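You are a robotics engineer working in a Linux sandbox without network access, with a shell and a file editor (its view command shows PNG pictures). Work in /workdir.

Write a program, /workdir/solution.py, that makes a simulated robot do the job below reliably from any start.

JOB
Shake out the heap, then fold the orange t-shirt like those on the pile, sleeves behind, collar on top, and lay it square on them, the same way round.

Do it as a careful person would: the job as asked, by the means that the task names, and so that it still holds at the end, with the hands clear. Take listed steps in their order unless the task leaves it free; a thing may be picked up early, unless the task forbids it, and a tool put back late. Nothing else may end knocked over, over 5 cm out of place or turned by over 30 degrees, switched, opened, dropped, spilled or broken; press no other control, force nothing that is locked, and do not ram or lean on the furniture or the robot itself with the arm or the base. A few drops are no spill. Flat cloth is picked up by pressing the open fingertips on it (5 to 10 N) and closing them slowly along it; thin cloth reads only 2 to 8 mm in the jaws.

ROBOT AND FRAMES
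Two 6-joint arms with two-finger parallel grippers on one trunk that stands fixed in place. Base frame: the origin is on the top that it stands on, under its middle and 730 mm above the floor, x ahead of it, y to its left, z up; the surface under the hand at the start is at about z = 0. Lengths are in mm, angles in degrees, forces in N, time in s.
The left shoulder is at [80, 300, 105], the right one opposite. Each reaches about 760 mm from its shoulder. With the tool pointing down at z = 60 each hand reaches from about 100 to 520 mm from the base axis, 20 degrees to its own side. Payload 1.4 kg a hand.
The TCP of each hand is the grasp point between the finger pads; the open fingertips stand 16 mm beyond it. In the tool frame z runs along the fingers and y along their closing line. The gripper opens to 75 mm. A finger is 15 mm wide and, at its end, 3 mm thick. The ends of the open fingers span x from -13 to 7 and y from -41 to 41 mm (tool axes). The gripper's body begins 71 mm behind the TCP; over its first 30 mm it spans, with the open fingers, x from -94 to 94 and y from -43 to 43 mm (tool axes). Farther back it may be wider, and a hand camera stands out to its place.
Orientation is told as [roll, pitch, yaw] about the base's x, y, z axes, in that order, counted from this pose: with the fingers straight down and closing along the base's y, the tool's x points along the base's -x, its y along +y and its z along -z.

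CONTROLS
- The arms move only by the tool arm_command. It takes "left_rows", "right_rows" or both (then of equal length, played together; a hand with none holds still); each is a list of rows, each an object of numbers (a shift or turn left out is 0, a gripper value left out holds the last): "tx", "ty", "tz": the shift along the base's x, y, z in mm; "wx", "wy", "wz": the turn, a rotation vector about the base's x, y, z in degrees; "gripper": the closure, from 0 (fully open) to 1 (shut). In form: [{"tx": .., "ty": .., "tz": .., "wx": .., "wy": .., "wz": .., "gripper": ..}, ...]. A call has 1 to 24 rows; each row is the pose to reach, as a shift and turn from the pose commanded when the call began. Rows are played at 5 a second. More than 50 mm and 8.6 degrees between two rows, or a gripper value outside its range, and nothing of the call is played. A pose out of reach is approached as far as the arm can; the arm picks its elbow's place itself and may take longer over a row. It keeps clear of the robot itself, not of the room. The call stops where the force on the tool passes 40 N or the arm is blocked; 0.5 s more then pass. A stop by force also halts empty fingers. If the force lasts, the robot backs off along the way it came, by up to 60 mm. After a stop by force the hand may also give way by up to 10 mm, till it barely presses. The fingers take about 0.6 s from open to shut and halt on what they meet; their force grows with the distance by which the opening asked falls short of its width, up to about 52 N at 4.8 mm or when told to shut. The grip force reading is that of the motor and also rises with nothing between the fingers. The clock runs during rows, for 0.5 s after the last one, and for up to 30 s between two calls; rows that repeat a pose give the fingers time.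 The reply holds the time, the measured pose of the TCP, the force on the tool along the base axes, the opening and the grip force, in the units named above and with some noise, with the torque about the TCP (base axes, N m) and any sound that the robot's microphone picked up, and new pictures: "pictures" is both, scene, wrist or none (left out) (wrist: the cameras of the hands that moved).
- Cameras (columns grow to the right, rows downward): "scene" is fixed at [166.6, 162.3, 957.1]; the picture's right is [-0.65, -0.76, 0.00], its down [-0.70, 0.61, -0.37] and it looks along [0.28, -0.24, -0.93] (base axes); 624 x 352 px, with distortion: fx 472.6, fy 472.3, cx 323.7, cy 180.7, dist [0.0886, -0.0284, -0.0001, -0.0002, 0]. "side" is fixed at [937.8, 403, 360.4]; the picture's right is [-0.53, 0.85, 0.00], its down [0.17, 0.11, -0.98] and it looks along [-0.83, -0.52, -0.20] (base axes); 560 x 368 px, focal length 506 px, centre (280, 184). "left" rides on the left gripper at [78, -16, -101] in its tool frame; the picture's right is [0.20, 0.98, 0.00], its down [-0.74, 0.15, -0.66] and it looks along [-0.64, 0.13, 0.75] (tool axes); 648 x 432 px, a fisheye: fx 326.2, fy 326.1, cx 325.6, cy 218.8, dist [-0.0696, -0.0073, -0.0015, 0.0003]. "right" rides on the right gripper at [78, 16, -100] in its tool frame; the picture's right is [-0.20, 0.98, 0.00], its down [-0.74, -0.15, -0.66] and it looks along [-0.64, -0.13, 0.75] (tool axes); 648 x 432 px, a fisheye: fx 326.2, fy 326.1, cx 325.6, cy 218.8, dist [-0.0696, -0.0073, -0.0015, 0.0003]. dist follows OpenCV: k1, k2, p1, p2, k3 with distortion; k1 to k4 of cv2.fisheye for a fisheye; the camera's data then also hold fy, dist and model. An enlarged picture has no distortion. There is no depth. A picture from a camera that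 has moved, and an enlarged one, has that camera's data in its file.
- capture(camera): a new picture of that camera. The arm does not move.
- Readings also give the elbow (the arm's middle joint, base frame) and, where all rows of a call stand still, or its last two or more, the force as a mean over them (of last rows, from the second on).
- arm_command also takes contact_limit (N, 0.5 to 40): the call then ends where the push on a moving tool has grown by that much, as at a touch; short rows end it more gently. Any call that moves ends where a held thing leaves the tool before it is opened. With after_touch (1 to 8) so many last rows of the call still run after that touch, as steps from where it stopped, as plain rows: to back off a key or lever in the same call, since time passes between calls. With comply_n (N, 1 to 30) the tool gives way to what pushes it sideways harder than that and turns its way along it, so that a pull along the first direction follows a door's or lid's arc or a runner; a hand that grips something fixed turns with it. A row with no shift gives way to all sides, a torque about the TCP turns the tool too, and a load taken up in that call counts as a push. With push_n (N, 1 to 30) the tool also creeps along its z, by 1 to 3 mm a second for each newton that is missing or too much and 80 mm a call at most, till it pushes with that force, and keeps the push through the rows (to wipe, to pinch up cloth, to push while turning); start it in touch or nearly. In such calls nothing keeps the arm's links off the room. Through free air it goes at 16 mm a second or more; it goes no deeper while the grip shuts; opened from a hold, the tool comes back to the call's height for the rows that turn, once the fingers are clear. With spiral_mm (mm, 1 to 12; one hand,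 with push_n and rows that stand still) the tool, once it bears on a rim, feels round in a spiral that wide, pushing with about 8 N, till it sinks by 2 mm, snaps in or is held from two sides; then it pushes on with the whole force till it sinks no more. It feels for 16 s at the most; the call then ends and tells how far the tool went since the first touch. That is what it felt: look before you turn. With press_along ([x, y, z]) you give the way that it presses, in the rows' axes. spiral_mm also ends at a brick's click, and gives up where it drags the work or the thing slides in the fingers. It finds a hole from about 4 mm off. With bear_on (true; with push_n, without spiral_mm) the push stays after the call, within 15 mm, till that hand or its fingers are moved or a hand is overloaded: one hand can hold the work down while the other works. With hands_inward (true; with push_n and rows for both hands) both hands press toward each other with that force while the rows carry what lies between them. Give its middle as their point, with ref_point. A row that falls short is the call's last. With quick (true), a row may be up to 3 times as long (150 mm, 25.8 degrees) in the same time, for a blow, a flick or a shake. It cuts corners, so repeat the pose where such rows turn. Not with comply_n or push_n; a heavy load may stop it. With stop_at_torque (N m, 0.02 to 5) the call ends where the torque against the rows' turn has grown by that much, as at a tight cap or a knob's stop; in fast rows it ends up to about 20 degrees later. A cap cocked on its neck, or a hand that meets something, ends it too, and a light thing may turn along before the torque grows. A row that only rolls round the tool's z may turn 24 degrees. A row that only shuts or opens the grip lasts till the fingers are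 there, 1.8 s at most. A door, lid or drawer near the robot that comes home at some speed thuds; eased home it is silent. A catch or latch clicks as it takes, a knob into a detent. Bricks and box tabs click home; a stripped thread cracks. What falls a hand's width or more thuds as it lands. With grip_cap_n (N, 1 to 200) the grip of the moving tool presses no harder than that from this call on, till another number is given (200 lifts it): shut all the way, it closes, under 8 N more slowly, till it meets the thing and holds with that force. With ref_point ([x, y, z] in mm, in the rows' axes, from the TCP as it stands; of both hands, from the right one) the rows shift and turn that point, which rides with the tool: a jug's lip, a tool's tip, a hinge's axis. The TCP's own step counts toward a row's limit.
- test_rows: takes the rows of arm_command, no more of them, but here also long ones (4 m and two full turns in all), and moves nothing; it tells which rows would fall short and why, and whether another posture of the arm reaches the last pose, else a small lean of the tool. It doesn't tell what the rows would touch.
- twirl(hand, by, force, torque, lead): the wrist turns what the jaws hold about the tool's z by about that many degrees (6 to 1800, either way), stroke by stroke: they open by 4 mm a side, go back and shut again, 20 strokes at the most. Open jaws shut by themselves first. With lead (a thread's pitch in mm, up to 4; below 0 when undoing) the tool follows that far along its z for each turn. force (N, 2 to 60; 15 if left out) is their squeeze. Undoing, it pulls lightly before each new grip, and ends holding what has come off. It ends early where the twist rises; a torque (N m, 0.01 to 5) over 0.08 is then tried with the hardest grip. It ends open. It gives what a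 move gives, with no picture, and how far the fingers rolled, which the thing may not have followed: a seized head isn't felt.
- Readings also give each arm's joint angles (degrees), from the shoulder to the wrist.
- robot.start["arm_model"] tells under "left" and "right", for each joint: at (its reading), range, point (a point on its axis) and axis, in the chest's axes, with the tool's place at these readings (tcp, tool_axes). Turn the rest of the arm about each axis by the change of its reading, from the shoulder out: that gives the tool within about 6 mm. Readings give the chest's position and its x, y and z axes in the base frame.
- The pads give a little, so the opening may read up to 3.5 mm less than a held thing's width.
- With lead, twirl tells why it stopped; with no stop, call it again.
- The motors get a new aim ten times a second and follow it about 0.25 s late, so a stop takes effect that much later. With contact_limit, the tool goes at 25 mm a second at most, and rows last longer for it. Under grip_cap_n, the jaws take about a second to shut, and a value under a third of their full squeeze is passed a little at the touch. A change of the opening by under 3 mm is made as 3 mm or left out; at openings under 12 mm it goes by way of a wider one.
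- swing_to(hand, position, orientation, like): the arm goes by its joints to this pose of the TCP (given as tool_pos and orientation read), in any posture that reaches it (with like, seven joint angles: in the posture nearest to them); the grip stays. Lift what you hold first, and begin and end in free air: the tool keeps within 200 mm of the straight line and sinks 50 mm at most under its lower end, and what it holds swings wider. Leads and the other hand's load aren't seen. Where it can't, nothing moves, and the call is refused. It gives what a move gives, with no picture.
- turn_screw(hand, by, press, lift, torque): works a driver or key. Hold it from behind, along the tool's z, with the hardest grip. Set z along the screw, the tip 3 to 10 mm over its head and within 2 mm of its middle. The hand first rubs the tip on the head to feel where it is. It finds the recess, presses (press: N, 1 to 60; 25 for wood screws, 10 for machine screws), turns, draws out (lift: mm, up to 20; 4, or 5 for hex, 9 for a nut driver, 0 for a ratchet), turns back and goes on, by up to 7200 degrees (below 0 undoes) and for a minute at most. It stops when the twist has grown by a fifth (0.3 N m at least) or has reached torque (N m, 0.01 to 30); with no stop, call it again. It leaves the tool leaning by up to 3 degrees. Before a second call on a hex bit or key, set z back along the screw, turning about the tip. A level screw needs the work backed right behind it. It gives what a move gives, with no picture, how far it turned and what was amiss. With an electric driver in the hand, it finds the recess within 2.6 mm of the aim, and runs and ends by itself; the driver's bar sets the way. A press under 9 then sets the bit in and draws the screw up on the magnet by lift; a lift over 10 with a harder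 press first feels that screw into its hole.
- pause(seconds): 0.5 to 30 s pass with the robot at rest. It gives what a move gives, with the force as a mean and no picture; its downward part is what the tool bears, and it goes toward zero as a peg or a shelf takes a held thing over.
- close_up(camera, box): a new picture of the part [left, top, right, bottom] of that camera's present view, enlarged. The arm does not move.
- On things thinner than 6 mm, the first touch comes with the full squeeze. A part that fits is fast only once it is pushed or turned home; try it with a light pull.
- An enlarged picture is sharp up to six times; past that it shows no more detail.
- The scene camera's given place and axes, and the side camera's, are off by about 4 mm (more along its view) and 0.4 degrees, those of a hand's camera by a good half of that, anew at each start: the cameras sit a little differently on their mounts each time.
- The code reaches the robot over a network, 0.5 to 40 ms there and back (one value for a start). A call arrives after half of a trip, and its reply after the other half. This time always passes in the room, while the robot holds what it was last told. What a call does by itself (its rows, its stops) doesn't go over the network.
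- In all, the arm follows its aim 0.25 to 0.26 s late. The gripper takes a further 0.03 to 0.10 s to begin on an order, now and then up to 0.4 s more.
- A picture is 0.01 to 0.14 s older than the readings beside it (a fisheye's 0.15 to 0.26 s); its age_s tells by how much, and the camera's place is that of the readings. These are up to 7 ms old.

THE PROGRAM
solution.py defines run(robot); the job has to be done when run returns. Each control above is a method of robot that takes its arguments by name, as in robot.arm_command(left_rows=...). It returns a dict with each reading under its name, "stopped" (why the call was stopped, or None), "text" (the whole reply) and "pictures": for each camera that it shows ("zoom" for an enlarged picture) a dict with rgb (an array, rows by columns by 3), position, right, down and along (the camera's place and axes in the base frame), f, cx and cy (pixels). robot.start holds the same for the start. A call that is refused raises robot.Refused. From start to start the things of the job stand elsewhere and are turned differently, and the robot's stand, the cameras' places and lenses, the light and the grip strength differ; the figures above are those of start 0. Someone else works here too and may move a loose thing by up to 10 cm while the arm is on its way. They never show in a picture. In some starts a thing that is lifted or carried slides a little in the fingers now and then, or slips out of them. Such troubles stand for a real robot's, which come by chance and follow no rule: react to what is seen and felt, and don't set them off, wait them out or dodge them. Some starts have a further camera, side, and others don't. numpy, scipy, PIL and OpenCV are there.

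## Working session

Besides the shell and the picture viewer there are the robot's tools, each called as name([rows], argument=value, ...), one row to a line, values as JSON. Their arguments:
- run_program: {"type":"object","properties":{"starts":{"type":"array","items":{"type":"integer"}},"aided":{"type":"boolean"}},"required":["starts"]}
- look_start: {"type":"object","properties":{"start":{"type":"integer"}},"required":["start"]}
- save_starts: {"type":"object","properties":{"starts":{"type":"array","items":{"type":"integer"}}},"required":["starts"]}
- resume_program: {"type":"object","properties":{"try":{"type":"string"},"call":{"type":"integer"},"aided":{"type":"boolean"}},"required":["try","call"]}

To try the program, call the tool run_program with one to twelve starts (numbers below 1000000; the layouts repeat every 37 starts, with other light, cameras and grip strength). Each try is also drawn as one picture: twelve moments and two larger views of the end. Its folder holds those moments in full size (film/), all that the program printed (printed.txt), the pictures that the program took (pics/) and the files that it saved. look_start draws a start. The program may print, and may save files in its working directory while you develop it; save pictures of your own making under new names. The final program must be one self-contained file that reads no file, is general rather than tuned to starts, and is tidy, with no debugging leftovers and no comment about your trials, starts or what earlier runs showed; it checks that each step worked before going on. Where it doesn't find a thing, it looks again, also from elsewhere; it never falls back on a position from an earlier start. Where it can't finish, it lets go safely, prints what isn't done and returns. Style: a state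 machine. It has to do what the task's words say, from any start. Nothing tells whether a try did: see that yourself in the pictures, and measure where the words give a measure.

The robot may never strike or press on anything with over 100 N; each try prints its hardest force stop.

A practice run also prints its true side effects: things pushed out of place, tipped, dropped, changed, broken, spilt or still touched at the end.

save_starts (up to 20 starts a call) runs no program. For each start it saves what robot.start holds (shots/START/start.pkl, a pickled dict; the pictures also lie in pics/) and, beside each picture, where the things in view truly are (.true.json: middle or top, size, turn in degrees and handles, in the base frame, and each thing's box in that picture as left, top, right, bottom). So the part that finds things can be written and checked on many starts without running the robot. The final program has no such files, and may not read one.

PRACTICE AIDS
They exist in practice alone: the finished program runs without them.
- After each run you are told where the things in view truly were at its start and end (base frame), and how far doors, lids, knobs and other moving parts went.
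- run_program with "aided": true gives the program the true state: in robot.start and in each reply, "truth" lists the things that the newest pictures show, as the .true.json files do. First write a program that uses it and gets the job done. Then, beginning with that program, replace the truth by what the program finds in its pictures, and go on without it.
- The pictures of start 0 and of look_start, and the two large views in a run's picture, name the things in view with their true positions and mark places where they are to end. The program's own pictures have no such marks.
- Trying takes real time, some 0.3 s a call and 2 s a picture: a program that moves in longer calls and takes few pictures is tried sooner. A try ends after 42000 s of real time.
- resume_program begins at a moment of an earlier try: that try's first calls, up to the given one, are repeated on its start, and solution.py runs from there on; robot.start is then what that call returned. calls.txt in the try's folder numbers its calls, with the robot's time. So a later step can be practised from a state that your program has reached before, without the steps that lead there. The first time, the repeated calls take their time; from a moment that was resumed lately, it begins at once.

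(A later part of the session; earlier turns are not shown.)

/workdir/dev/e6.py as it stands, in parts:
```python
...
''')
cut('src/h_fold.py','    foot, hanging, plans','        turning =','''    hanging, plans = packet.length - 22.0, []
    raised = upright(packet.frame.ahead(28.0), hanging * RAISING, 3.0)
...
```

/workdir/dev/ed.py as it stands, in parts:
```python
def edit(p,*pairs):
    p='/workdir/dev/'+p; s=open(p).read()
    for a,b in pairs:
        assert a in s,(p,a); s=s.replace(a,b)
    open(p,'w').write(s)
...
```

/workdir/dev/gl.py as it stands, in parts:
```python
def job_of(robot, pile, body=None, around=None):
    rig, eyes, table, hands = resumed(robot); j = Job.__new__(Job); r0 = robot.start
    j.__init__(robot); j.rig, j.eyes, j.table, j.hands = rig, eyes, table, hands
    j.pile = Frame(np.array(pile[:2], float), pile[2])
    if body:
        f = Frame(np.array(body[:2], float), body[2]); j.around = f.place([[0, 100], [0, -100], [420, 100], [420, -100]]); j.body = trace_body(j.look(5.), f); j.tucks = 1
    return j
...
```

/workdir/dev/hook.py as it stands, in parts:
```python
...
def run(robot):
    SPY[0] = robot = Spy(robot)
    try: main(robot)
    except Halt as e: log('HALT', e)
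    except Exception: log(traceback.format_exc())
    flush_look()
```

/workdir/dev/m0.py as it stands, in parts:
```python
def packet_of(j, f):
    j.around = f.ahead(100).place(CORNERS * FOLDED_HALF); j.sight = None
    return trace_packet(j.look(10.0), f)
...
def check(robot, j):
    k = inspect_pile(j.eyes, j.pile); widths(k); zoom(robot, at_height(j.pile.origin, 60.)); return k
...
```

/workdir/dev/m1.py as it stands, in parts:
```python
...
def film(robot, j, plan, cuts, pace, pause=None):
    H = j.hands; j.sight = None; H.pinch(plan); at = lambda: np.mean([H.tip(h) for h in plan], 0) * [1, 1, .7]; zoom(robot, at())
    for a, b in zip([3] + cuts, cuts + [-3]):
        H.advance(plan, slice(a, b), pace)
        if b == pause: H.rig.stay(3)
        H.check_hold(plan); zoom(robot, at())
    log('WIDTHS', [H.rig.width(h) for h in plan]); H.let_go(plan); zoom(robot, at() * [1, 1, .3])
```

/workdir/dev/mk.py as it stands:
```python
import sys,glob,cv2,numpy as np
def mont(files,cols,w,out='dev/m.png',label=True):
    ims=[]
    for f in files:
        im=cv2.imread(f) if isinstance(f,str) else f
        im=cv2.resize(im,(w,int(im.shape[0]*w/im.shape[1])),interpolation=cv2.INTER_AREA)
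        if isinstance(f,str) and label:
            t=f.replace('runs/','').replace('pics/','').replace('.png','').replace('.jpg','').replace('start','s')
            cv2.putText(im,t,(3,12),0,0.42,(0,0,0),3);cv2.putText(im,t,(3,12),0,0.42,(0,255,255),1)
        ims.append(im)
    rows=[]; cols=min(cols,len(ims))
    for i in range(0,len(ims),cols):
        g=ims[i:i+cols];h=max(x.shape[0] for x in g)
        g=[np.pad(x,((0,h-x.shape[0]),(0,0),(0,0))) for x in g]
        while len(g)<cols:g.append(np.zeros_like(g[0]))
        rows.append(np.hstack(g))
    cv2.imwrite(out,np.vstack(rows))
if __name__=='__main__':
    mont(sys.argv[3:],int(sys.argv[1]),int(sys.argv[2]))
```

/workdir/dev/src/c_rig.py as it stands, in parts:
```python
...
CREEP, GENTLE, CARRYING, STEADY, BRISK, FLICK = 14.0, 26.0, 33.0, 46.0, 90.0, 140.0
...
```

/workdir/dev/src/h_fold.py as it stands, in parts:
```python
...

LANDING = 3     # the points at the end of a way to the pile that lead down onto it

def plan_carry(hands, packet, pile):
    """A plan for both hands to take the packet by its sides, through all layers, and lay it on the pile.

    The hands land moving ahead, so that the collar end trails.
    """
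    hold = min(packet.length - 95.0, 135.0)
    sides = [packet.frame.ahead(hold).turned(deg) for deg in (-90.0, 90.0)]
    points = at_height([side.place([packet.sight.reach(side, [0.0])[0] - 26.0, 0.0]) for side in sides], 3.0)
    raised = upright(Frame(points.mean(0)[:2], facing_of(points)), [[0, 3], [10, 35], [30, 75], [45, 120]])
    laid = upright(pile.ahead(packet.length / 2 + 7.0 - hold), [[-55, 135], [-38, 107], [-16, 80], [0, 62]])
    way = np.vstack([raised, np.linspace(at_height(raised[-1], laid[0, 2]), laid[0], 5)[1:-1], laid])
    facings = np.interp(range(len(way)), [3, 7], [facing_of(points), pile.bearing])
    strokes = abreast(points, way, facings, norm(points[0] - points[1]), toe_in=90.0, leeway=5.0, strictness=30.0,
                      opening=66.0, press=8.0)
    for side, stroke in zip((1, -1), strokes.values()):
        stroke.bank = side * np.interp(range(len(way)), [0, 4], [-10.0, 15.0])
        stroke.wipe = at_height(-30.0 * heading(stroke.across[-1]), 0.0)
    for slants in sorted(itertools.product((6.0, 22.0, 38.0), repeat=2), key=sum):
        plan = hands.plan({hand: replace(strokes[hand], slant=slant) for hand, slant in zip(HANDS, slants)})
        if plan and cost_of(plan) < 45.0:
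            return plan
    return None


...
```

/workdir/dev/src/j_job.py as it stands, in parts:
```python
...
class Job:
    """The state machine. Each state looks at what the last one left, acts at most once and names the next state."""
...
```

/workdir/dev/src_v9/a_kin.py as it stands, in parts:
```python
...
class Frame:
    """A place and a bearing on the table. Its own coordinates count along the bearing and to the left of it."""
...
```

View /workdir/dev/m.png

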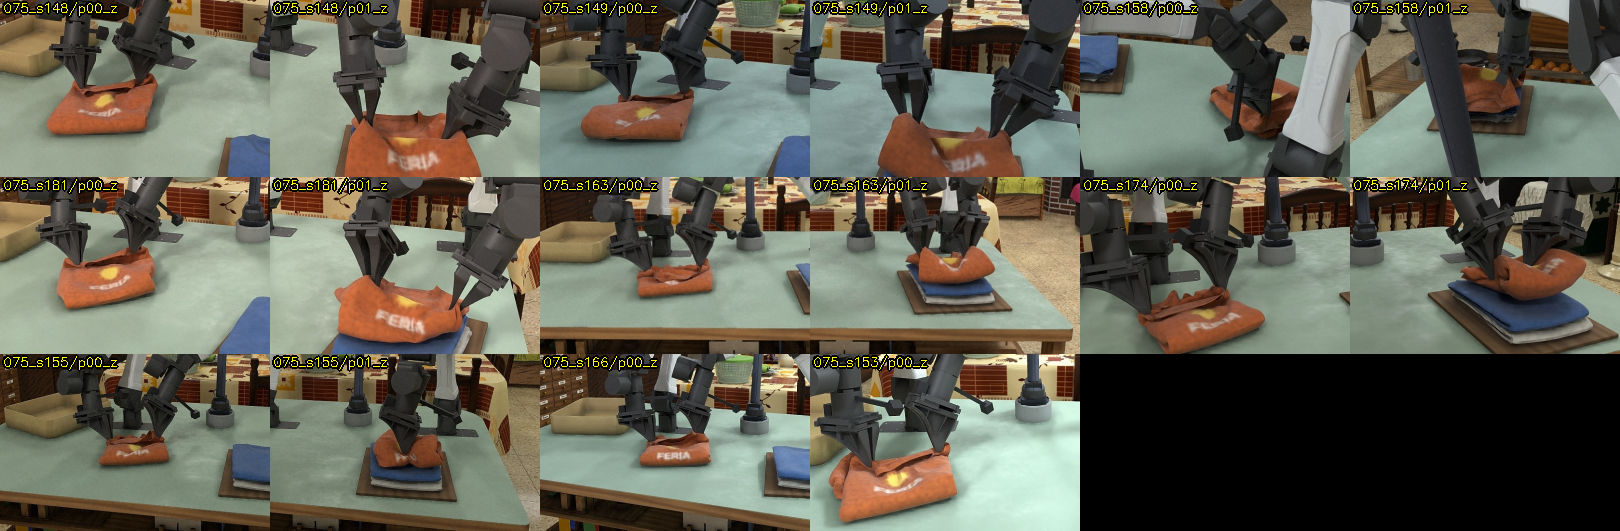

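```bash
cd /workdir; grep -H -E "STATE|PILE|HALT|SETBACK" runs/075_*/log.txt | sed 's/runs.075_start//; s/.log.txt//' | cut -c1-110; cat dev/m2.py; cat dev/gl.py; cat dev/x1.py; cat dev/build.py; cat dev/r.sh
```

```text
148:PILE [432, 170] 18.4 ('truth at', [-1, -1], -0.4)
148:STATE survey -> SHAKE_OUT call 78 t 80 real 94 cpu 3.1
148:STATE shake_out -> FOLD_SIDES call 154 t 242 real 1458 cpu 1.2
148:STATE fold_sides -> FOLD_IN_HALF call 206 t 343 real 1830 cpu 0.3
148:STATE fold_in_half -> SMOOTH call 214 t 366 real 2104 cpu 0.6
148:STATE smooth -> STACK call 230 t 393 real 2166 cpu 0.2
148:PILE [432, 170] 19.0 ('truth at', [-2, -1], -1.0)
148:STATE stack -> SQUARE_UP call 247 t 425 real 2513 cpu 1.0
148:HALT checked
149:PILE [438, 167] 9.2 ('truth at', [0, 0], -1.2)
149:STATE survey -> SHAKE_OUT call 80 t 87 real 94 cpu 3.2
149:STATE shake_out -> FOLD_SIDES call 161 t 250 real 1374 cpu 1.1
149:STATE fold_sides -> FOLD_IN_HALF call 207 t 339 real 1769 cpu 0.3
149:STATE fold_in_half -> SMOOTH call 214 t 356 real 1966 cpu 0.5
149:STATE smooth -> STACK call 232 t 388 real 2044 cpu 0.2
149:PILE [440, 170] 10.1 ('truth at', [-3, -4], -2.1)
149:STATE stack -> SQUARE_UP call 246 t 415 real 2356 cpu 0.9
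149:HALT checked
150:PILE [409, 173] 20.8 ('truth at', [1, 0], -0.8)
150:STATE survey -> SHAKE_OUT call 78 t 82 real 91 cpu 3.1
150:STATE shake_out -> FOLD_SIDES call 154 t 239 real 1513 cpu 1.2
150:STATE fold_sides -> FOLD_IN_HALF call 197 t 323 real 1875 cpu 0.3
150:SETBACK fold_in_half a hand is empty
150:STATE fold_in_half -> SHAKE_OUT call 209 t 346 real 2002 cpu 0.2
150:HALT slow
151:PILE [471, 174] -23.8 ('truth at', [0, 0], -1.2)
151:STATE survey -> SHAKE_OUT call 78 t 80 real 88 cpu 3.1
151:HALT slow
153:PILE [485, 215] 10.9 ('truth at', [-2, 2], -0.9)
153:STATE survey -> SHAKE_OUT call 78 t 82 real 89 cpu 3.3
153:STATE shake_out -> FOLD_SIDES call 162 t 244 real 1327 cpu 1.6
153:STATE fold_sides -> FOLD_IN_HALF call 207 t 327 real 1684 cpu 0.3
153:STATE fold_in_half -> SMOOTH call 214 t 345 real 1860 cpu 0.6
153:STATE smooth -> STACK call 232 t 374 real 1925 cpu 0.2
153:STATE stack -> SHAKE_OUT call 232 t 374 real 1925 cpu 0.0
153:HALT slow
155:PILE [373, 154] 1.2 ('truth at', [-1, 0], -1.2)
155:STATE survey -> SHAKE_OUT call 78 t 82 real 92 cpu 3.1
155:STATE shake_out -> FOLD_SIDES call 178 t 291 real 1866 cpu 1.1
155:STATE fold_sides -> FOLD_IN_HALF call 223 t 378 real 2287 cpu 0.3
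155:STATE fold_in_half -> SMOOTH call 230 t 394 real 2472 cpu 0.5
155:STATE smooth -> STACK call 253 t 432 real 2692 cpu 0.4
155:PILE [372, 154] 1.1 ('truth at', [0, 0], -1.1)
155:STATE stack -> SQUARE_UP call 268 t 463 real 3032 cpu 2.7
155:HALT checked
157:PILE [344, 276] 0.3 ('truth at', [0, 2], -0.3)
157:STATE survey -> SHAKE_OUT call 78 t 82 real 89 cpu 3.2
157:HALT slow
158:PILE [518, 103] 4.3 ('truth at', [2, -2], -1.3)
158:STATE survey -> SHAKE_OUT call 78 t 80 real 101 cpu 3.2
158:STATE shake_out -> FOLD_SIDES call 124 t 165 real 774 cpu 1.4
158:STATE fold_sides -> FOLD_IN_HALF call 170 t 254 real 1221 cpu 0.3
158:STATE fold_in_half -> SMOOTH call 179 t 275 real 1447 cpu 0.6
158:STATE smooth -> STACK call 196 t 303 real 1504 cpu 0.2
158:PILE [518, 103] 3.3 ('truth at', [2, -2], -0.3)
158:STATE stack -> SQUARE_UP call 210 t 329 real 1867 cpu 1.0
158:HALT checked
163:PILE [394, 202] 2.6 ('truth at', [-1, 1], -0.6)
163:STATE survey -> SHAKE_OUT call 79 t 85 real 90 cpu 3.2
163:STATE shake_out -> FOLD_SIDES call 202 t 327 real 2046 cpu 1.1
163:STATE fold_sides -> FOLD_IN_HALF call 247 t 411 real 2429 cpu 0.3
163:STATE fold_in_half -> SMOOTH call 255 t 430 real 2635 cpu 0.5
163:STATE smooth -> STACK call 271 t 456 real 2721 cpu 0.2
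163:PILE [395, 202] 3.3 ('truth at', [-1, 1], -1.3)
163:STATE stack -> SQUARE_UP call 287 t 486 real 2961 cpu 0.8
163:HALT checked
166:PILE [337, 204] 10.3 ('truth at', [-3, 1], -1.3)
166:STATE survey -> SHAKE_OUT call 80 t 85 real 92 cpu 3.1
166:STATE shake_out -> FOLD_SIDES call 141 t 207 real 1152 cpu 1.4
166:STATE fold_sides -> FOLD_IN_HALF call 183 t 284 real 1555 cpu 0.3
166:STATE fold_in_half -> SMOOTH call 190 t 302 real 1751 cpu 0.7
166:STATE smooth -> STACK call 206 t 329 real 1856 cpu 0.2
166:STATE stack -> SHAKE_OUT call 206 t 329 real 1856 cpu 0.0
166:HALT slow
174:PILE [389, 198] 6.6 ('truth at', [-1, -2], -0.6)
174:STATE survey -> SHAKE_OUT call 79 t 85 real 91 cpu 3.2
174:STATE shake_out -> FOLD_SIDES call 155 t 242 real 1260 cpu 1.2
174:SETBACK fold_sides a hand is empty
174:SETBACK fold_sides a hand is empty
174:STATE fold_sides -> FOLD_IN_HALF call 225 t 377 real 1784 cpu 0.3
174:STATE fold_in_half -> SMOOTH call 233 t 397 real 1997 cpu 0.7
174:STATE smooth -> STACK call 249 t 422 real 2093 cpu 0.2
174:PILE [390, 195] 7.5 ('truth at', [-2, 2], -1.5)
174:STATE stack -> SQUARE_UP call 264 t 450 real 2470 cpu 1.5
174:HALT checked
181:PILE [514, 144] -11.8 ('truth at', [1, 1], -1.2)
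181:STATE survey -> SHAKE_OUT call 79 t 85 real 93 cpu 3.2
181:STATE shake_out -> FOLD_SIDES call 199 t 332 real 2217 cpu 1.3
181:STATE fold_sides -> FOLD_IN_HALF call 249 t 429 real 2615 cpu 0.3
181:STATE fold_in_half -> SMOOTH call 256 t 447 real 2783 cpu 0.8
181:STATE smooth -> STACK call 272 t 472 real 2827 cpu 0.2
181:PILE [512, 144] -12.1 ('truth at', [2, 2], -0.9)
181:STATE stack -> SQUARE_UP call 287 t 499 real 3080 cpu 0.9
181:HALT checked

def main(robot):
    if robot.start['time_s'] < 1: return Job(robot).run()
    j = job_of(robot, (474, 202, -23)); j.fold = Frame(np.array([381., -203.]), 213.5); j.around = j.fold.ahead(100).place(CORNERS * FOLDED_HALF)
    while j.smooth() is State.SMOOTH: zoom(robot, at_height(j.fold.origin, 0))
    j.stack(); check(robot, j)
def job_of(robot, pile, body=None, around=None):
    rig, eyes, table, hands = resumed(robot); j = Job.__new__(Job); r0 = robot.start
    j.__init__(robot); j.rig, j.eyes, j.table, j.hands = rig, eyes, table, hands
    j.pile = Frame(np.array(pile[:2], float), pile[2])
    if body:
        f = Frame(np.array(body[:2], float), body[2]); j.around = f.place([[0, 100], [0, -100], [420, 100], [420, -100]]); j.body = trace_body(j.look(5.), f); j.tucks = 1
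    return j
def end_at(s, f, v, way):
    L = f.local(s.outline); sel = abs(L[:, 1] - v) < 4; return s.outline[sel][(way * L[sel, 0]).argmax()]
def carry_snap(robot, hands, plan, cuts, pace):
    hands.pinch(plan)
    for a, b in zip([3] + cuts, cuts + [-3]):
        hands.advance(plan, slice(a, b), pace); hands.check_hold(plan); snap(robot, ('side',))
    log('WIDTHS', [hands.rig.width(h) for h in plan]); hands.let_go(plan)
def final(robot, j):
    inspect_pile(j.eyes, j.pile); snap(robot)
CAP = 5800
@wrapped(Job, 'square_up')
def _(old, self):
    r = old(self)
    if r is not State.SQUARE_UP: snap(SPY[0])
    if r is State.SHAKE_OUT and time.time() - SPY[0].t0 > CAP - 2200: raise Halt('checked')
    return r
"""build.py EXPERIMENT [RUN whose survey is embedded]"""
import sys,glob,pickle,zlib,base64,numpy as np
src=''.join(open(f).read() for f in sorted(glob.glob('/workdir/dev/src/*.py')))
if len(sys.argv)>1: src+=open('/workdir/dev/hook.py').read()+''.join(open(f'/workdir/dev/{e}.py').read() for e in sys.argv[1].split(','))
if len(sys.argv)>2:
    S=pickle.load(open(f'/workdir/runs/{sys.argv[2]}/survey.pkl','rb')); L=lambda v:np.asarray(v).tolist()
    D=dict(pictures={h:{k:L(v) for k,v in S['start']['pictures'][h].items() if k!='rgb'} for h in('left','right')},truth=S['truth'],pose={k:L(v) for k,v in S['start'].items() if k.endswith(('tool_pos','orientation'))},errors={h:L(e) for h,e in S['errors'].items()},colour={h:L(e) for h,e in S['colour'].items()},
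        table={k:np.clip(v,-200,200).astype('i2').tobytes() for k,v in S['table'].items()})
    src+='STATE = %r\n'%base64.b85encode(zlib.compress(pickle.dumps(D,4),9))
open('/workdir/solution.py','w').write(src.rstrip('\n')+'\n')
# r.sh [cols width]: log and pictures of the last run
d=$(ls -d runs/* | tail -1); date; echo $d; cut -c1-220 $d/log.txt | grep -Ev "^  #|^LOOK|^LACKS" ; grep -E "STOPPED|ODD" $d/log.txt | cut -c1-300; python3 dev/mk.py ${1:-4} ${2:-420} $d/*.jpg
```

```bash
cd /workdir; cp -r dev/src dev/src_v10; cat dev/hook.py; cd dev; python3 - <<'E'
from ed import *
edit('src/h_fold.py',("    hold = min(packet.length - 95.0, 135.0)\n","    hold = HOLD\n"),("LANDING = 3 ","HOLD = 110.0\nLANDING = 3 "))
E
cat > m2.py <<'E'
def main(robot):
    if robot.start['time_s'] < 1: return Job(robot).run()
    j = job_of(robot, (432, 170, 18.4)); p = packet_of(j, Frame(np.array([432., -216.]), 204.5))
    film(robot, j, plan_carry(j.hands, p, j.pile), [6, -6, -5, -4], CARRYING, -6); check(robot, j)
E
cd ..; python3 dev/build.py m0,trace,gl,x1,m1,m2 075_start148; python3 -c "import solution"
```

```text
# ======== DEV HOOKS
import builtins, pickle, time, traceback, os
LOG = open('log.txt', 'w')
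np.set_printoptions(precision=1, suppress=True, linewidth=220, legacy='1.25')
def log(*a): builtins.print(*a, file=LOG, flush=True)
def R0(x): return np.round(np.asarray(x, float)).astype(int).tolist()
class Spy:
    def __init__(s, robot):
        s.r = robot; s.start = robot.start; s.Refused = robot.Refused; s.n = 0; s.t = robot.start['time_s']; s.t0 = time.time(); s.truth = {}; s.note(robot.start)
    def note(s, r):
        for t in r.get('truth', []) or []: s.truth[t['name']] = t
    def __getattr__(s, name):
        def call(**kw):
            if time.time() - s.t0 > CAP + 400: raise Halt('hard cap')
            r = getattr(s.r, name)(**kw); s.n += 1; s.note(r)
            if name == 'arm_command':
                odd = [l for l in r['text'].split('\n') if not l.startswith(('left_', 'right_', 'chest', 'time_s')) and 'joints allow' not in l and 'stops so far' not in l]
                log('  #%d t=%.1f (+%.1f, %d rows, real %.0f)' % (s.n, r['time_s'], r['time_s'] - s.t, len(kw.get('left_rows') or kw.get('right_rows')), time.time() - s.t0),
                    *['%s %s F%s w%.1f' % (h[0], R0(r[h + '_tool_pos']), R0(r[h + '_contact_force']), r[h + '_width']) for h in HANDS], ('STOPPED %s' % r['stopped']) if r['stopped'] else '', ('ODD %s' % odd) if odd else '')
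            s.t = r.get('time_s', s.t)
            return r
        return call
def pack(views): return [(v.hand, cv2.imencode('.jpg', v.rgb[..., ::-1], [1, 97, cv2.IMWRITE_JPEG_SAMPLING_FACTOR, cv2.IMWRITE_JPEG_SAMPLING_FACTOR_444])[1], v.joints) for v in views]
def top(im): return np.ascontiguousarray(np.swapaxes(im, 0, 1)[::-1, ::-1, ::-1]).clip(0, 255).astype('u1')
def errors_of(rig): return {h: a.errors for h, a in rig.arms.items()}
NLOOK = [0]
def save_sight(robot, eyes, sight, tag='', marks=(), lines=()):
    n = NLOOK[0]; NLOOK[0] += 1; t = robot.truth.get('orange t-shirt')
    log('LOOK', n, tag, 'call', robot.n, 'area %.0f' % sight.area, t and {k: R0(t[k]) if k != 'lies_open' else t[k] for k in ('own_corners', 'neck', 'top_z', 'lies_open') if k in t})
    pickle.dump(dict(views=pack(sight.mosaic.views), outline=sight.outline, truth=dict(robot.truth), errors=errors_of(eyes.rig), colour=eyes.table_colour, tag=tag, call=robot.n), open('look%02d.pkl' % n, 'wb'))
    im = (np.exp(sight.mosaic.tint) * [140, 168, 146] * sight.mosaic.seen[..., None]).clip(0, 255).astype('u1')
    for l in lines: cv2.polylines(im, [(sight.grid.cells(l) * 8).astype('i4')], False, (255, 255, 255), 1, 16, 3)
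    for i, m in enumerate(marks): cv2.circle(im, tuple(sight.grid.cells(m).astype(int).tolist()), 4, ((0, 0, 255), (0, 255, 0), (0, 0, 0))[min(i, 2)], -1)
    c = sight.grid.cells((sight.outline.min(0) + sight.outline.max(0)) / 2); im = top(cv2.getRectSubPix(im, (300, 300), tuple(np.round(c) + .5)))
    cv2.putText(im, tag, (3, 294), 0, 0.42, (0, 0, 0), 1, 16); cv2.imwrite('v%02d.jpg' % n, im, [1, 93])
def resumed(robot):
    import zlib, base64
    S = pickle.loads(zlib.decompress(base64.b85decode(STATE)))
    robot.start = dict(robot.start, pictures=S['pictures']); robot.truth = {**S['truth'], **robot.truth}
    rig = Rig(robot); rig.cameras = {h: Camera(dict(S['pose'], pictures=S['pictures']), h) for h in HANDS}; rig.arms = {h: Arm(h, np.array(e)) for h, e in S['errors'].items()}; eyes = Eyes(rig); eyes.table_colour = {h: np.array(c) for h, c in S['colour'].items()}
    rig.opening = {h: 0.0 if rig.width(h) < 15 else rig.width(h) for h in HANDS}
    table = Table(); table.__dict__.update({k: np.frombuffer(v, 'i2').reshape(table.grid.shape).astype(bool if k == 'bare' else float) for k, v in S['table'].items()})
    return rig, eyes, table, Hands(rig, table)
NSNAP = [0]
def snap(robot, cams=('scene', 'side')):
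    for c in cams:
        try: cv2.imwrite('p%02d_%s.jpg' % (NSNAP[0], c), robot.capture(camera=c)['pictures'][c]['rgb'][..., ::-1])
        except Exception: pass
    NSNAP[0] += 1
def att(r, i):
    k = np.nanargmin(np.abs(r.choices[i] - r.postures[i]).sum(1)); return (int(wrap(TWIST[k] - 90, 180)), int(LEAN[k]), int(ROLL[k]))
def brief(plan): return plan and [(h[0], att(r, 2), att(r, -4), round(float(r.cost), 1)) for h, r in plan.items()]
class Halt(Exception): pass
CAP = 600; SPY = [None]
def flush_look(): pass
def run(robot):
    SPY[0] = robot = Spy(robot)
    try: main(robot)
    except Halt as e: log('HALT', e)
    except Exception: log(traceback.format_exc())
    flush_look()
```

resume_program(try="075_start148", call=230, aided=true)

```text
start 148: the program ran to its end; ended at 434 s after 41 calls; force stops 0; side effects: none; picture: runs/076_start148/film.png
truly, at the start (base frame, mm): orange t-shirt middle [396.0, -240.0, 32.0], its own corners (two of the hem, then the upper outer ends) [[386.0, -284.0, 2.0], [380.0, -221.0, 1.0], [374.0, -143.0, 1.0], [458.0, -262.0, 1.0]], the middle of its top edge [379.0, -210.0, 51.0], 20% lying open; folded blue t-shirt middle [431.0, 169.0, 39.0], turned 108.0 degrees; folded white t-shirt middle [429.0, 171.0, 18.0], turned 105.0 degrees; linen board middle [431.0, 175.0, 4.0], turned 107.0 degrees; small wash basket middle [172.0, -657.0, 33.0], turned 94.0 degrees
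truly, at the end (base frame, mm): orange t-shirt middle [445.0, 174.0, 62.0], its own corners (two of the hem, then the upper outer ends) [[388.0, 120.0, 59.0], [391.0, 179.0, 55.0], [388.0, 210.0, 60.0], [428.0, 165.0, 56.0]], the middle of its top edge [327.0, 120.0, 51.0], 32% lying open; folded blue t-shirt middle [431.0, 169.0, 39.0], turned 108.0 degrees; folded white t-shirt middle [429.0, 171.0, 18.0], turned 105.0 degrees; linen board middle [431.0, 175.0, 4.0], turned 107.0 degrees
```

```bash
cd /workdir; sh dev/r.sh 4 400
```

```text
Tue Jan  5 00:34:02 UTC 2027
runs/076_start148
PACKET [431, -216] 204.6 [232, 201] short -7 fill 0.95
PINCH [('l', (0, 0, 0), (0, 0, 0), 0.0), ('r', (0, -20, 0), (0, -20, 0), 1.7)] [22, 6]
WIDTHS [8.0, 9.2]
OVERHANG far,left,near,right [7, 12, 10, 10] b [1, 3, 6, 3] skew -1 fill 0.90 collar -28 5.7 flaw 1.13 True 88.0
NOTE sides [97, 102, 103, 106, 101] [98, 99, 101, 104, 104]
```

View /workdir/dev/m.png

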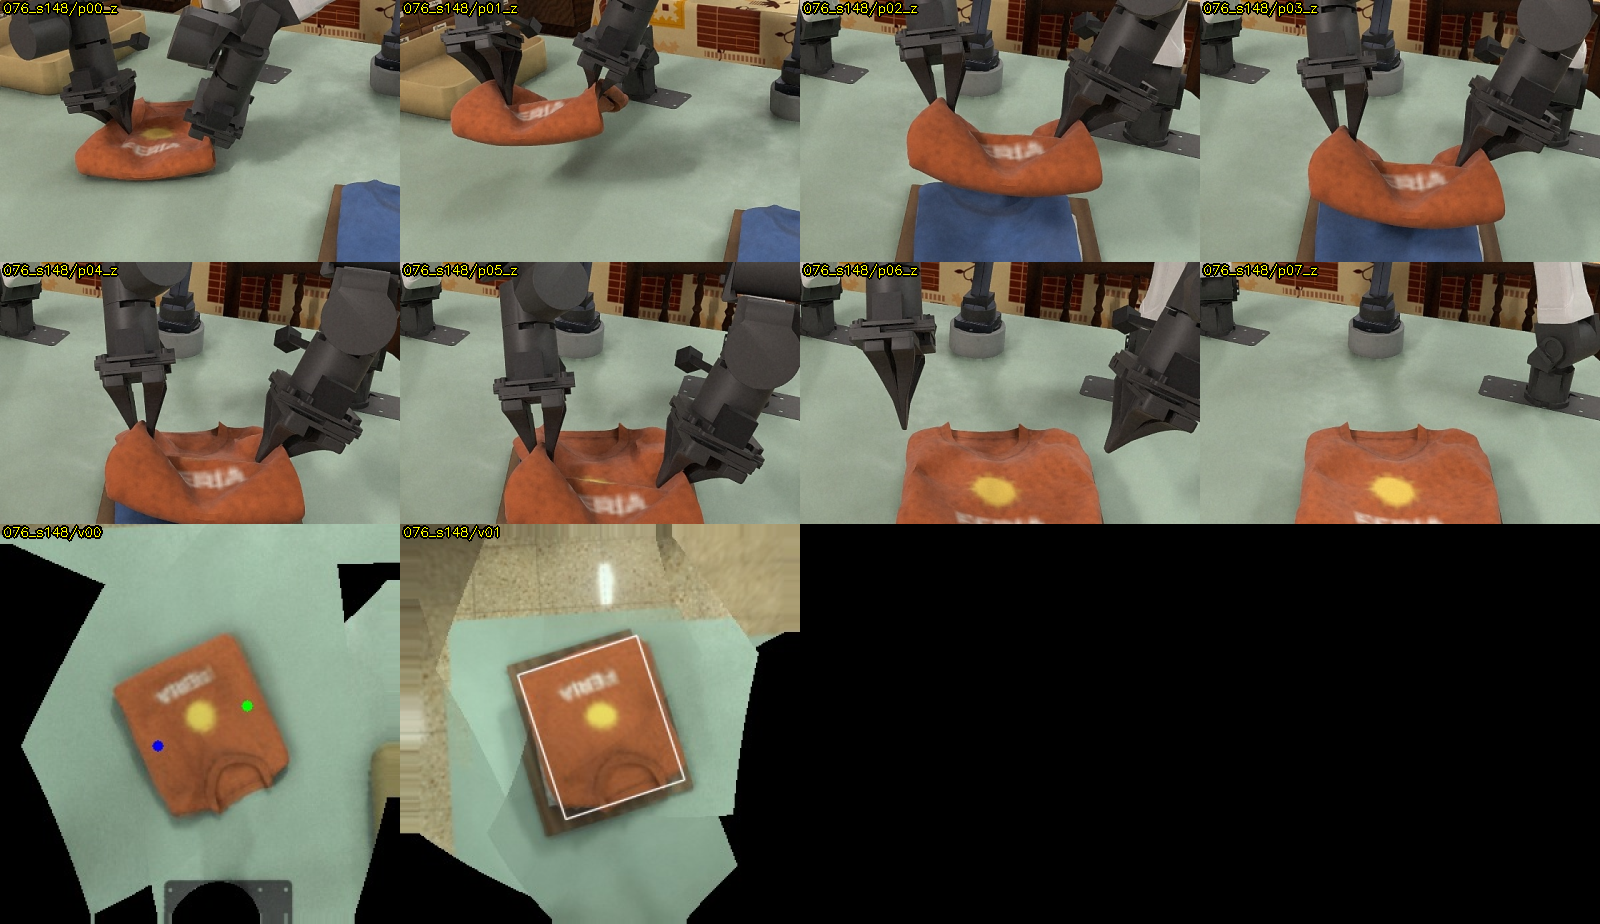

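```bash
cd /workdir; for s in 151 157 163 181; do echo == $s; grep -E "LOOK|LAYDOWN|SETBACK|BODY" runs/075_start$s/log.txt | cut -c1-75 | head -32; done; python3 dev/mk.py 8 200 runs/075_start151/v*.jpg runs/075_start157/v*.jpg runs/075_start163/v0[0-6].jpg runs/075_start181/v0[0-7].jpg
```

```text
== 151
LOOK 0 0 #84 spread_by_tips  call 84 area 26784 {'own_corners': [[418, -305
LAYDOWN span 280 [210, -190, 10] run 450 pull 7 True
LOOK 1 1 #103 spread_by_tips  call 103 area 63740 {'own_corners': [[250, -1
LAYDOWN span 361 [210, -190, 10] run 450 pull 9 True
LOOK 2 2 #122 spread_by_tips  call 122 area 83264 {'own_corners': [[497, -2
LAYDOWN span 401 [210, -190, 10] run 450 pull 9 True
LOOK 3 3 #140 spread_by_tips  call 140 area 117760 {'own_corners': [[419, -
LAYDOWN span 481 [210, -190, 10] run 450 pull 12 True
LOOK 4 4 #158 spread_by_tips  call 158 area 95244 {'own_corners': [[349, -2
LAYDOWN span 440 [210, -190, 10] run 450 pull 10 True
BODY [484, -105] -163 len 301 k 3.6 [144, 152, 151, 155, 155, 157, 198] [14
LOOK 5 5 #175 spread_by_hem  call 175 area 101080 {'own_corners': [[444, 30
LAYDOWN span 283 [260, -310, 10] run 448 pull 9 True
BODY [242, -326] 26 len 389 k 1.9 [157, 155, 155, 155, 154, 179, 202] [158,
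LOOK 6 6 #191 spread_by_hem  call 191 area 127776 {'own_corners': [[171, -1
LOOK 7 7 #206 spread_by_hem  call 206 area 64084 {'own_corners': [[457, 5, 
LAYDOWN span 273 [260, -310, 10] run 448 pull 8 True
BODY [245, -319] 37 len 368 k 4.1 [155, 156, 156, 155, 157, 163, 165] [156,
LOOK 8 8 #222 spread_by_hem  call 222 area 119232 {'own_corners': [[309, -4
LAYDOWN span 283 [260, -310, 10] run 448 pull 5 True
== 157
LOOK 0 0 #85 spread_by_tips  call 85 area 26332 {'own_corners': [[322, -234
LAYDOWN span 314 [200, -70, 10] run 450 pull 2 True
LOOK 1 1 #106 spread_by_tips  call 106 area 55648 {'own_corners': [[275, 57
LAYDOWN span 331 [200, -70, 10] run 450 pull 10 True
LOOK 2 2 #125 spread_by_tips  call 125 area 82008 {'own_corners': [[475, -1
LAYDOWN span 353 [200, -70, 10] run 450 pull 4 True
LOOK 3 3 #144 spread_by_tips  call 144 area 120340 {'own_corners': [[461, -
LAYDOWN span 488 [190, -60, 10] run 450 pull 6 True
LOOK 4 4 #163 spread_by_tips  call 163 area 87500 {'own_corners': [[348, -1
LAYDOWN span 427 [200, -70, 10] run 450 pull 7 True
BODY [485, -43] -170 len 301 k 4.5 [157, 153, 154, 155, 156, 157, 214] [156
LOOK 5 5 #179 spread_by_hem  call 179 area 104884 {'own_corners': [[463, 10
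LAYDOWN span 283 [170, -20, 10] run 449 pull 14 True
BODY [151, -26] -25 len 377 k 2.8 [155, 157, 158, 160, 167, 228, 235] [156,
LOOK 6 6 #195 spread_by_hem  call 195 area 122748 {'own_corners': [[210, 11
LAYDOWN span 260 [170, -20, 10] run 449 pull 9 True
BODY [141, 0] -20 len 388 k 3.8 [130, 139, 134, 128, 123, 117, 106] [133, 1
LOOK 7 7 #211 spread_by_tips  call 211 area 102476 {'own_corners': [[88, -1
LAYDOWN span 296 [200, -70, 10] run 450 pull 9 True
== 163
LOOK 0 0 #85 spread_by_tips  call 85 area 27784 {'own_corners': [[378, -215
LAYDOWN span 456 [210, -190, 10] run 450 pull 3 True
LOOK 1 1 #109 spread_by_tips  call 109 area 46896 {'own_corners': [[321, -1
LAYDOWN span 277 [210, -190, 10] run 450 pull 4 True
LOOK 2 2 #128 spread_by_tips  call 128 area 59164 {'own_corners': [[142, -6
LAYDOWN span 285 [210, -190, 10] run 450 pull 6 True
LOOK 3 3 #147 spread_by_tips  call 147 area 47036 {'own_corners': [[245, -3
LAYDOWN span 377 [210, -190, 10] run 450 pull 7 True
LOOK 4 4 #165 spread_by_tips  call 165 area 70196 {'own_corners': [[456, -1
LAYDOWN span 383 [210, -190, 10] run 450 pull 2 True
BODY [241, 25] -58 len 404 k 4.1 [152, 152, 152, 147, 196, 218, 188] [152, 
LOOK 5 5 #185 spread_by_hem  call 185 area 128456 {'own_corners': [[128, -7
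LAYDOWN span 283 [190, -220, 10] run 450 pull 6 True
BODY [178, -231] 8 len 392 k 2.9 [155, 154, 155, 154, 153, 196, 200] [158, 
BODY [178, -231] 8 len 392 k 2.9 [155, 154, 155, 154, 153, 196, 200] [158, 
LOOK 6 6 #202 fold_sides  call 202 area 133700 {'own_corners': [[201, -381,
BODY [177, -235] 9 len 396 k 3.2 [81, 82, 82, 85, 156, 194, 171] [153, 149,
LOOK 7 7 #213 fold_sides  call 213 area 114012 {'own_corners': [[200, -381,
BODY [175, -239] 9 len 408 k 2.7 [86, 86, 86, 87, 163, 194, 170] [86, 86, 8
LOOK 8 8 #225 fold_sides  call 225 area 99976 {'own_corners': [[181, -259, 
BODY [176, -239] 8 len 400 k 4.3 [84, 86, 85, 88, 85, 84, 89] [85, 86, 88, 
LOOK 9 9 #236 fold_sides  call 236 area 84104 {'own_corners': [[181, -259, 
BODY [177, -240] 8 len 406 k 2.9 [86, 88, 89, 90, 87, 86, 89] [85, 86, 89, 
BODY [176, -240] 8 len 406 k 3.0 [86, 88, 89, 89, 87, 85, 88] [85, 86, 89, 
LOOK 10 10 #247 fold_in_half  call 247 area 72588 {'own_corners': [[182, -2
LOOK 11 11 #262 smooth  call 262 area 35160 {'own_corners': [[226, -249, 14
LOOK 12 12 #271 stack  call 271 area 37956 {'own_corners': [[225, -247, 10]
LOOK 13 13 #297 square_up  call 297 area 39304 {'own_corners': [[319, 200, 
== 181
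LOOK 0 0 #87 spread_by_tips  call 87 area 25924 {'own_corners': [[457, -249
LAYDOWN span 319 [220, -220, 10] run 450 pull 6 True
LOOK 1 1 #105 spread_by_tips  call 105 area 73720 {'own_corners': [[339, -2
LAYDOWN span 392 [220, -220, 10] run 450 pull 4 True
LOOK 2 2 #123 spread_by_tips  call 123 area 94120 {'own_corners': [[266, -3
LAYDOWN span 442 [220, -220, 10] run 450 pull 8 True
BODY [486, -103] -151 len 302 k 3.4 [141, 143, 150, 153, 155, 157, 199] [13
LOOK 3 3 #138 spread_by_hem  call 138 area 100488 {'own_corners': [[545, -2
LAYDOWN span 283 [270, -330, 10] run 440 pull 17 True
BODY [240, -344] 32 len 403 k 6.8 [153, 152, 151, 146, 137, 131, 121] [152,
LOOK 4 4 #154 spread_by_hem  call 154 area 118700 {'own_corners': [[333, -4
LAYDOWN span 283 [270, -330, 10] run 440 pull 8 True
BODY [242, -351] 38 len 410 k 4.3 [151, 158, 156, 153, 150, 145, 117] [154,
LOOK 5 5 #169 spread_by_tips  call 169 area 127336 {'own_corners': [[341, -
LAYDOWN span 390 [220, -220, 10] run 450 pull 10 True
BODY [430, -64] -152 len 272 k 4.4 [147, 148, 150, 150, 150, 151, 187] [148
LOOK 6 6 #184 spread_by_hem  call 184 area 88828 {'own_corners': [[490, -20
LAYDOWN span 283 [270, -330, 10] run 440 pull 14 True
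BODY [231, -344] 32 len 409 k 5.7 [156, 154, 152, 152, 194, 225, 195] [155,
BODY [231, -344] 33 len 409 k 5.6 [156, 153, 151, 151, 193, 222, 195] [155,
LOOK 7 7 #199 fold_sides  call 199 area 137284 {'own_corners': [[329, -462,
BODY [228, -350] 33 len 409 k 3.6 [82, 83, 81, 89, 182, 188, 153] [150, 147
LOOK 8 8 #210 fold_sides  call 210 area 115384 {'own_corners': [[323, -463,
BODY [231, -354] 34 len 404 k 4.4 [83, 84, 81, 89, 175, 198, 158] [82, 86, 
LOOK 9 9 #223 fold_sides  call 223 area 96776 {'own_corners': [[253, -360, 
BODY [228, -356] 35 len 405 k 4.8 [82, 84, 82, 76, 74, 80, 83] [82, 86, 88,
LOOK 10 10 #236 fold_sides  call 236 area 81112 {'own_corners': [[253, -360
BODY [232, -352] 34 len 403 k 5.0 [82, 83, 82, 80, 76, 83, 86] [82, 85, 86,
BODY [232, -352] 34 len 403 k 5.0 [82, 83, 83, 80, 77, 84, 87] [82, 85, 86,
LOOK 11 11 #249 fold_in_half  call 249 area 67204 {'own_corners': [[253, -3
LOOK 12 12 #263 smooth  call 263 area 43288 {'own_corners': [[313, -304, 7]
LOOK 13 13 #272 stack  call 272 area 42816 {'own_corners': [[313, -304, 7],
```

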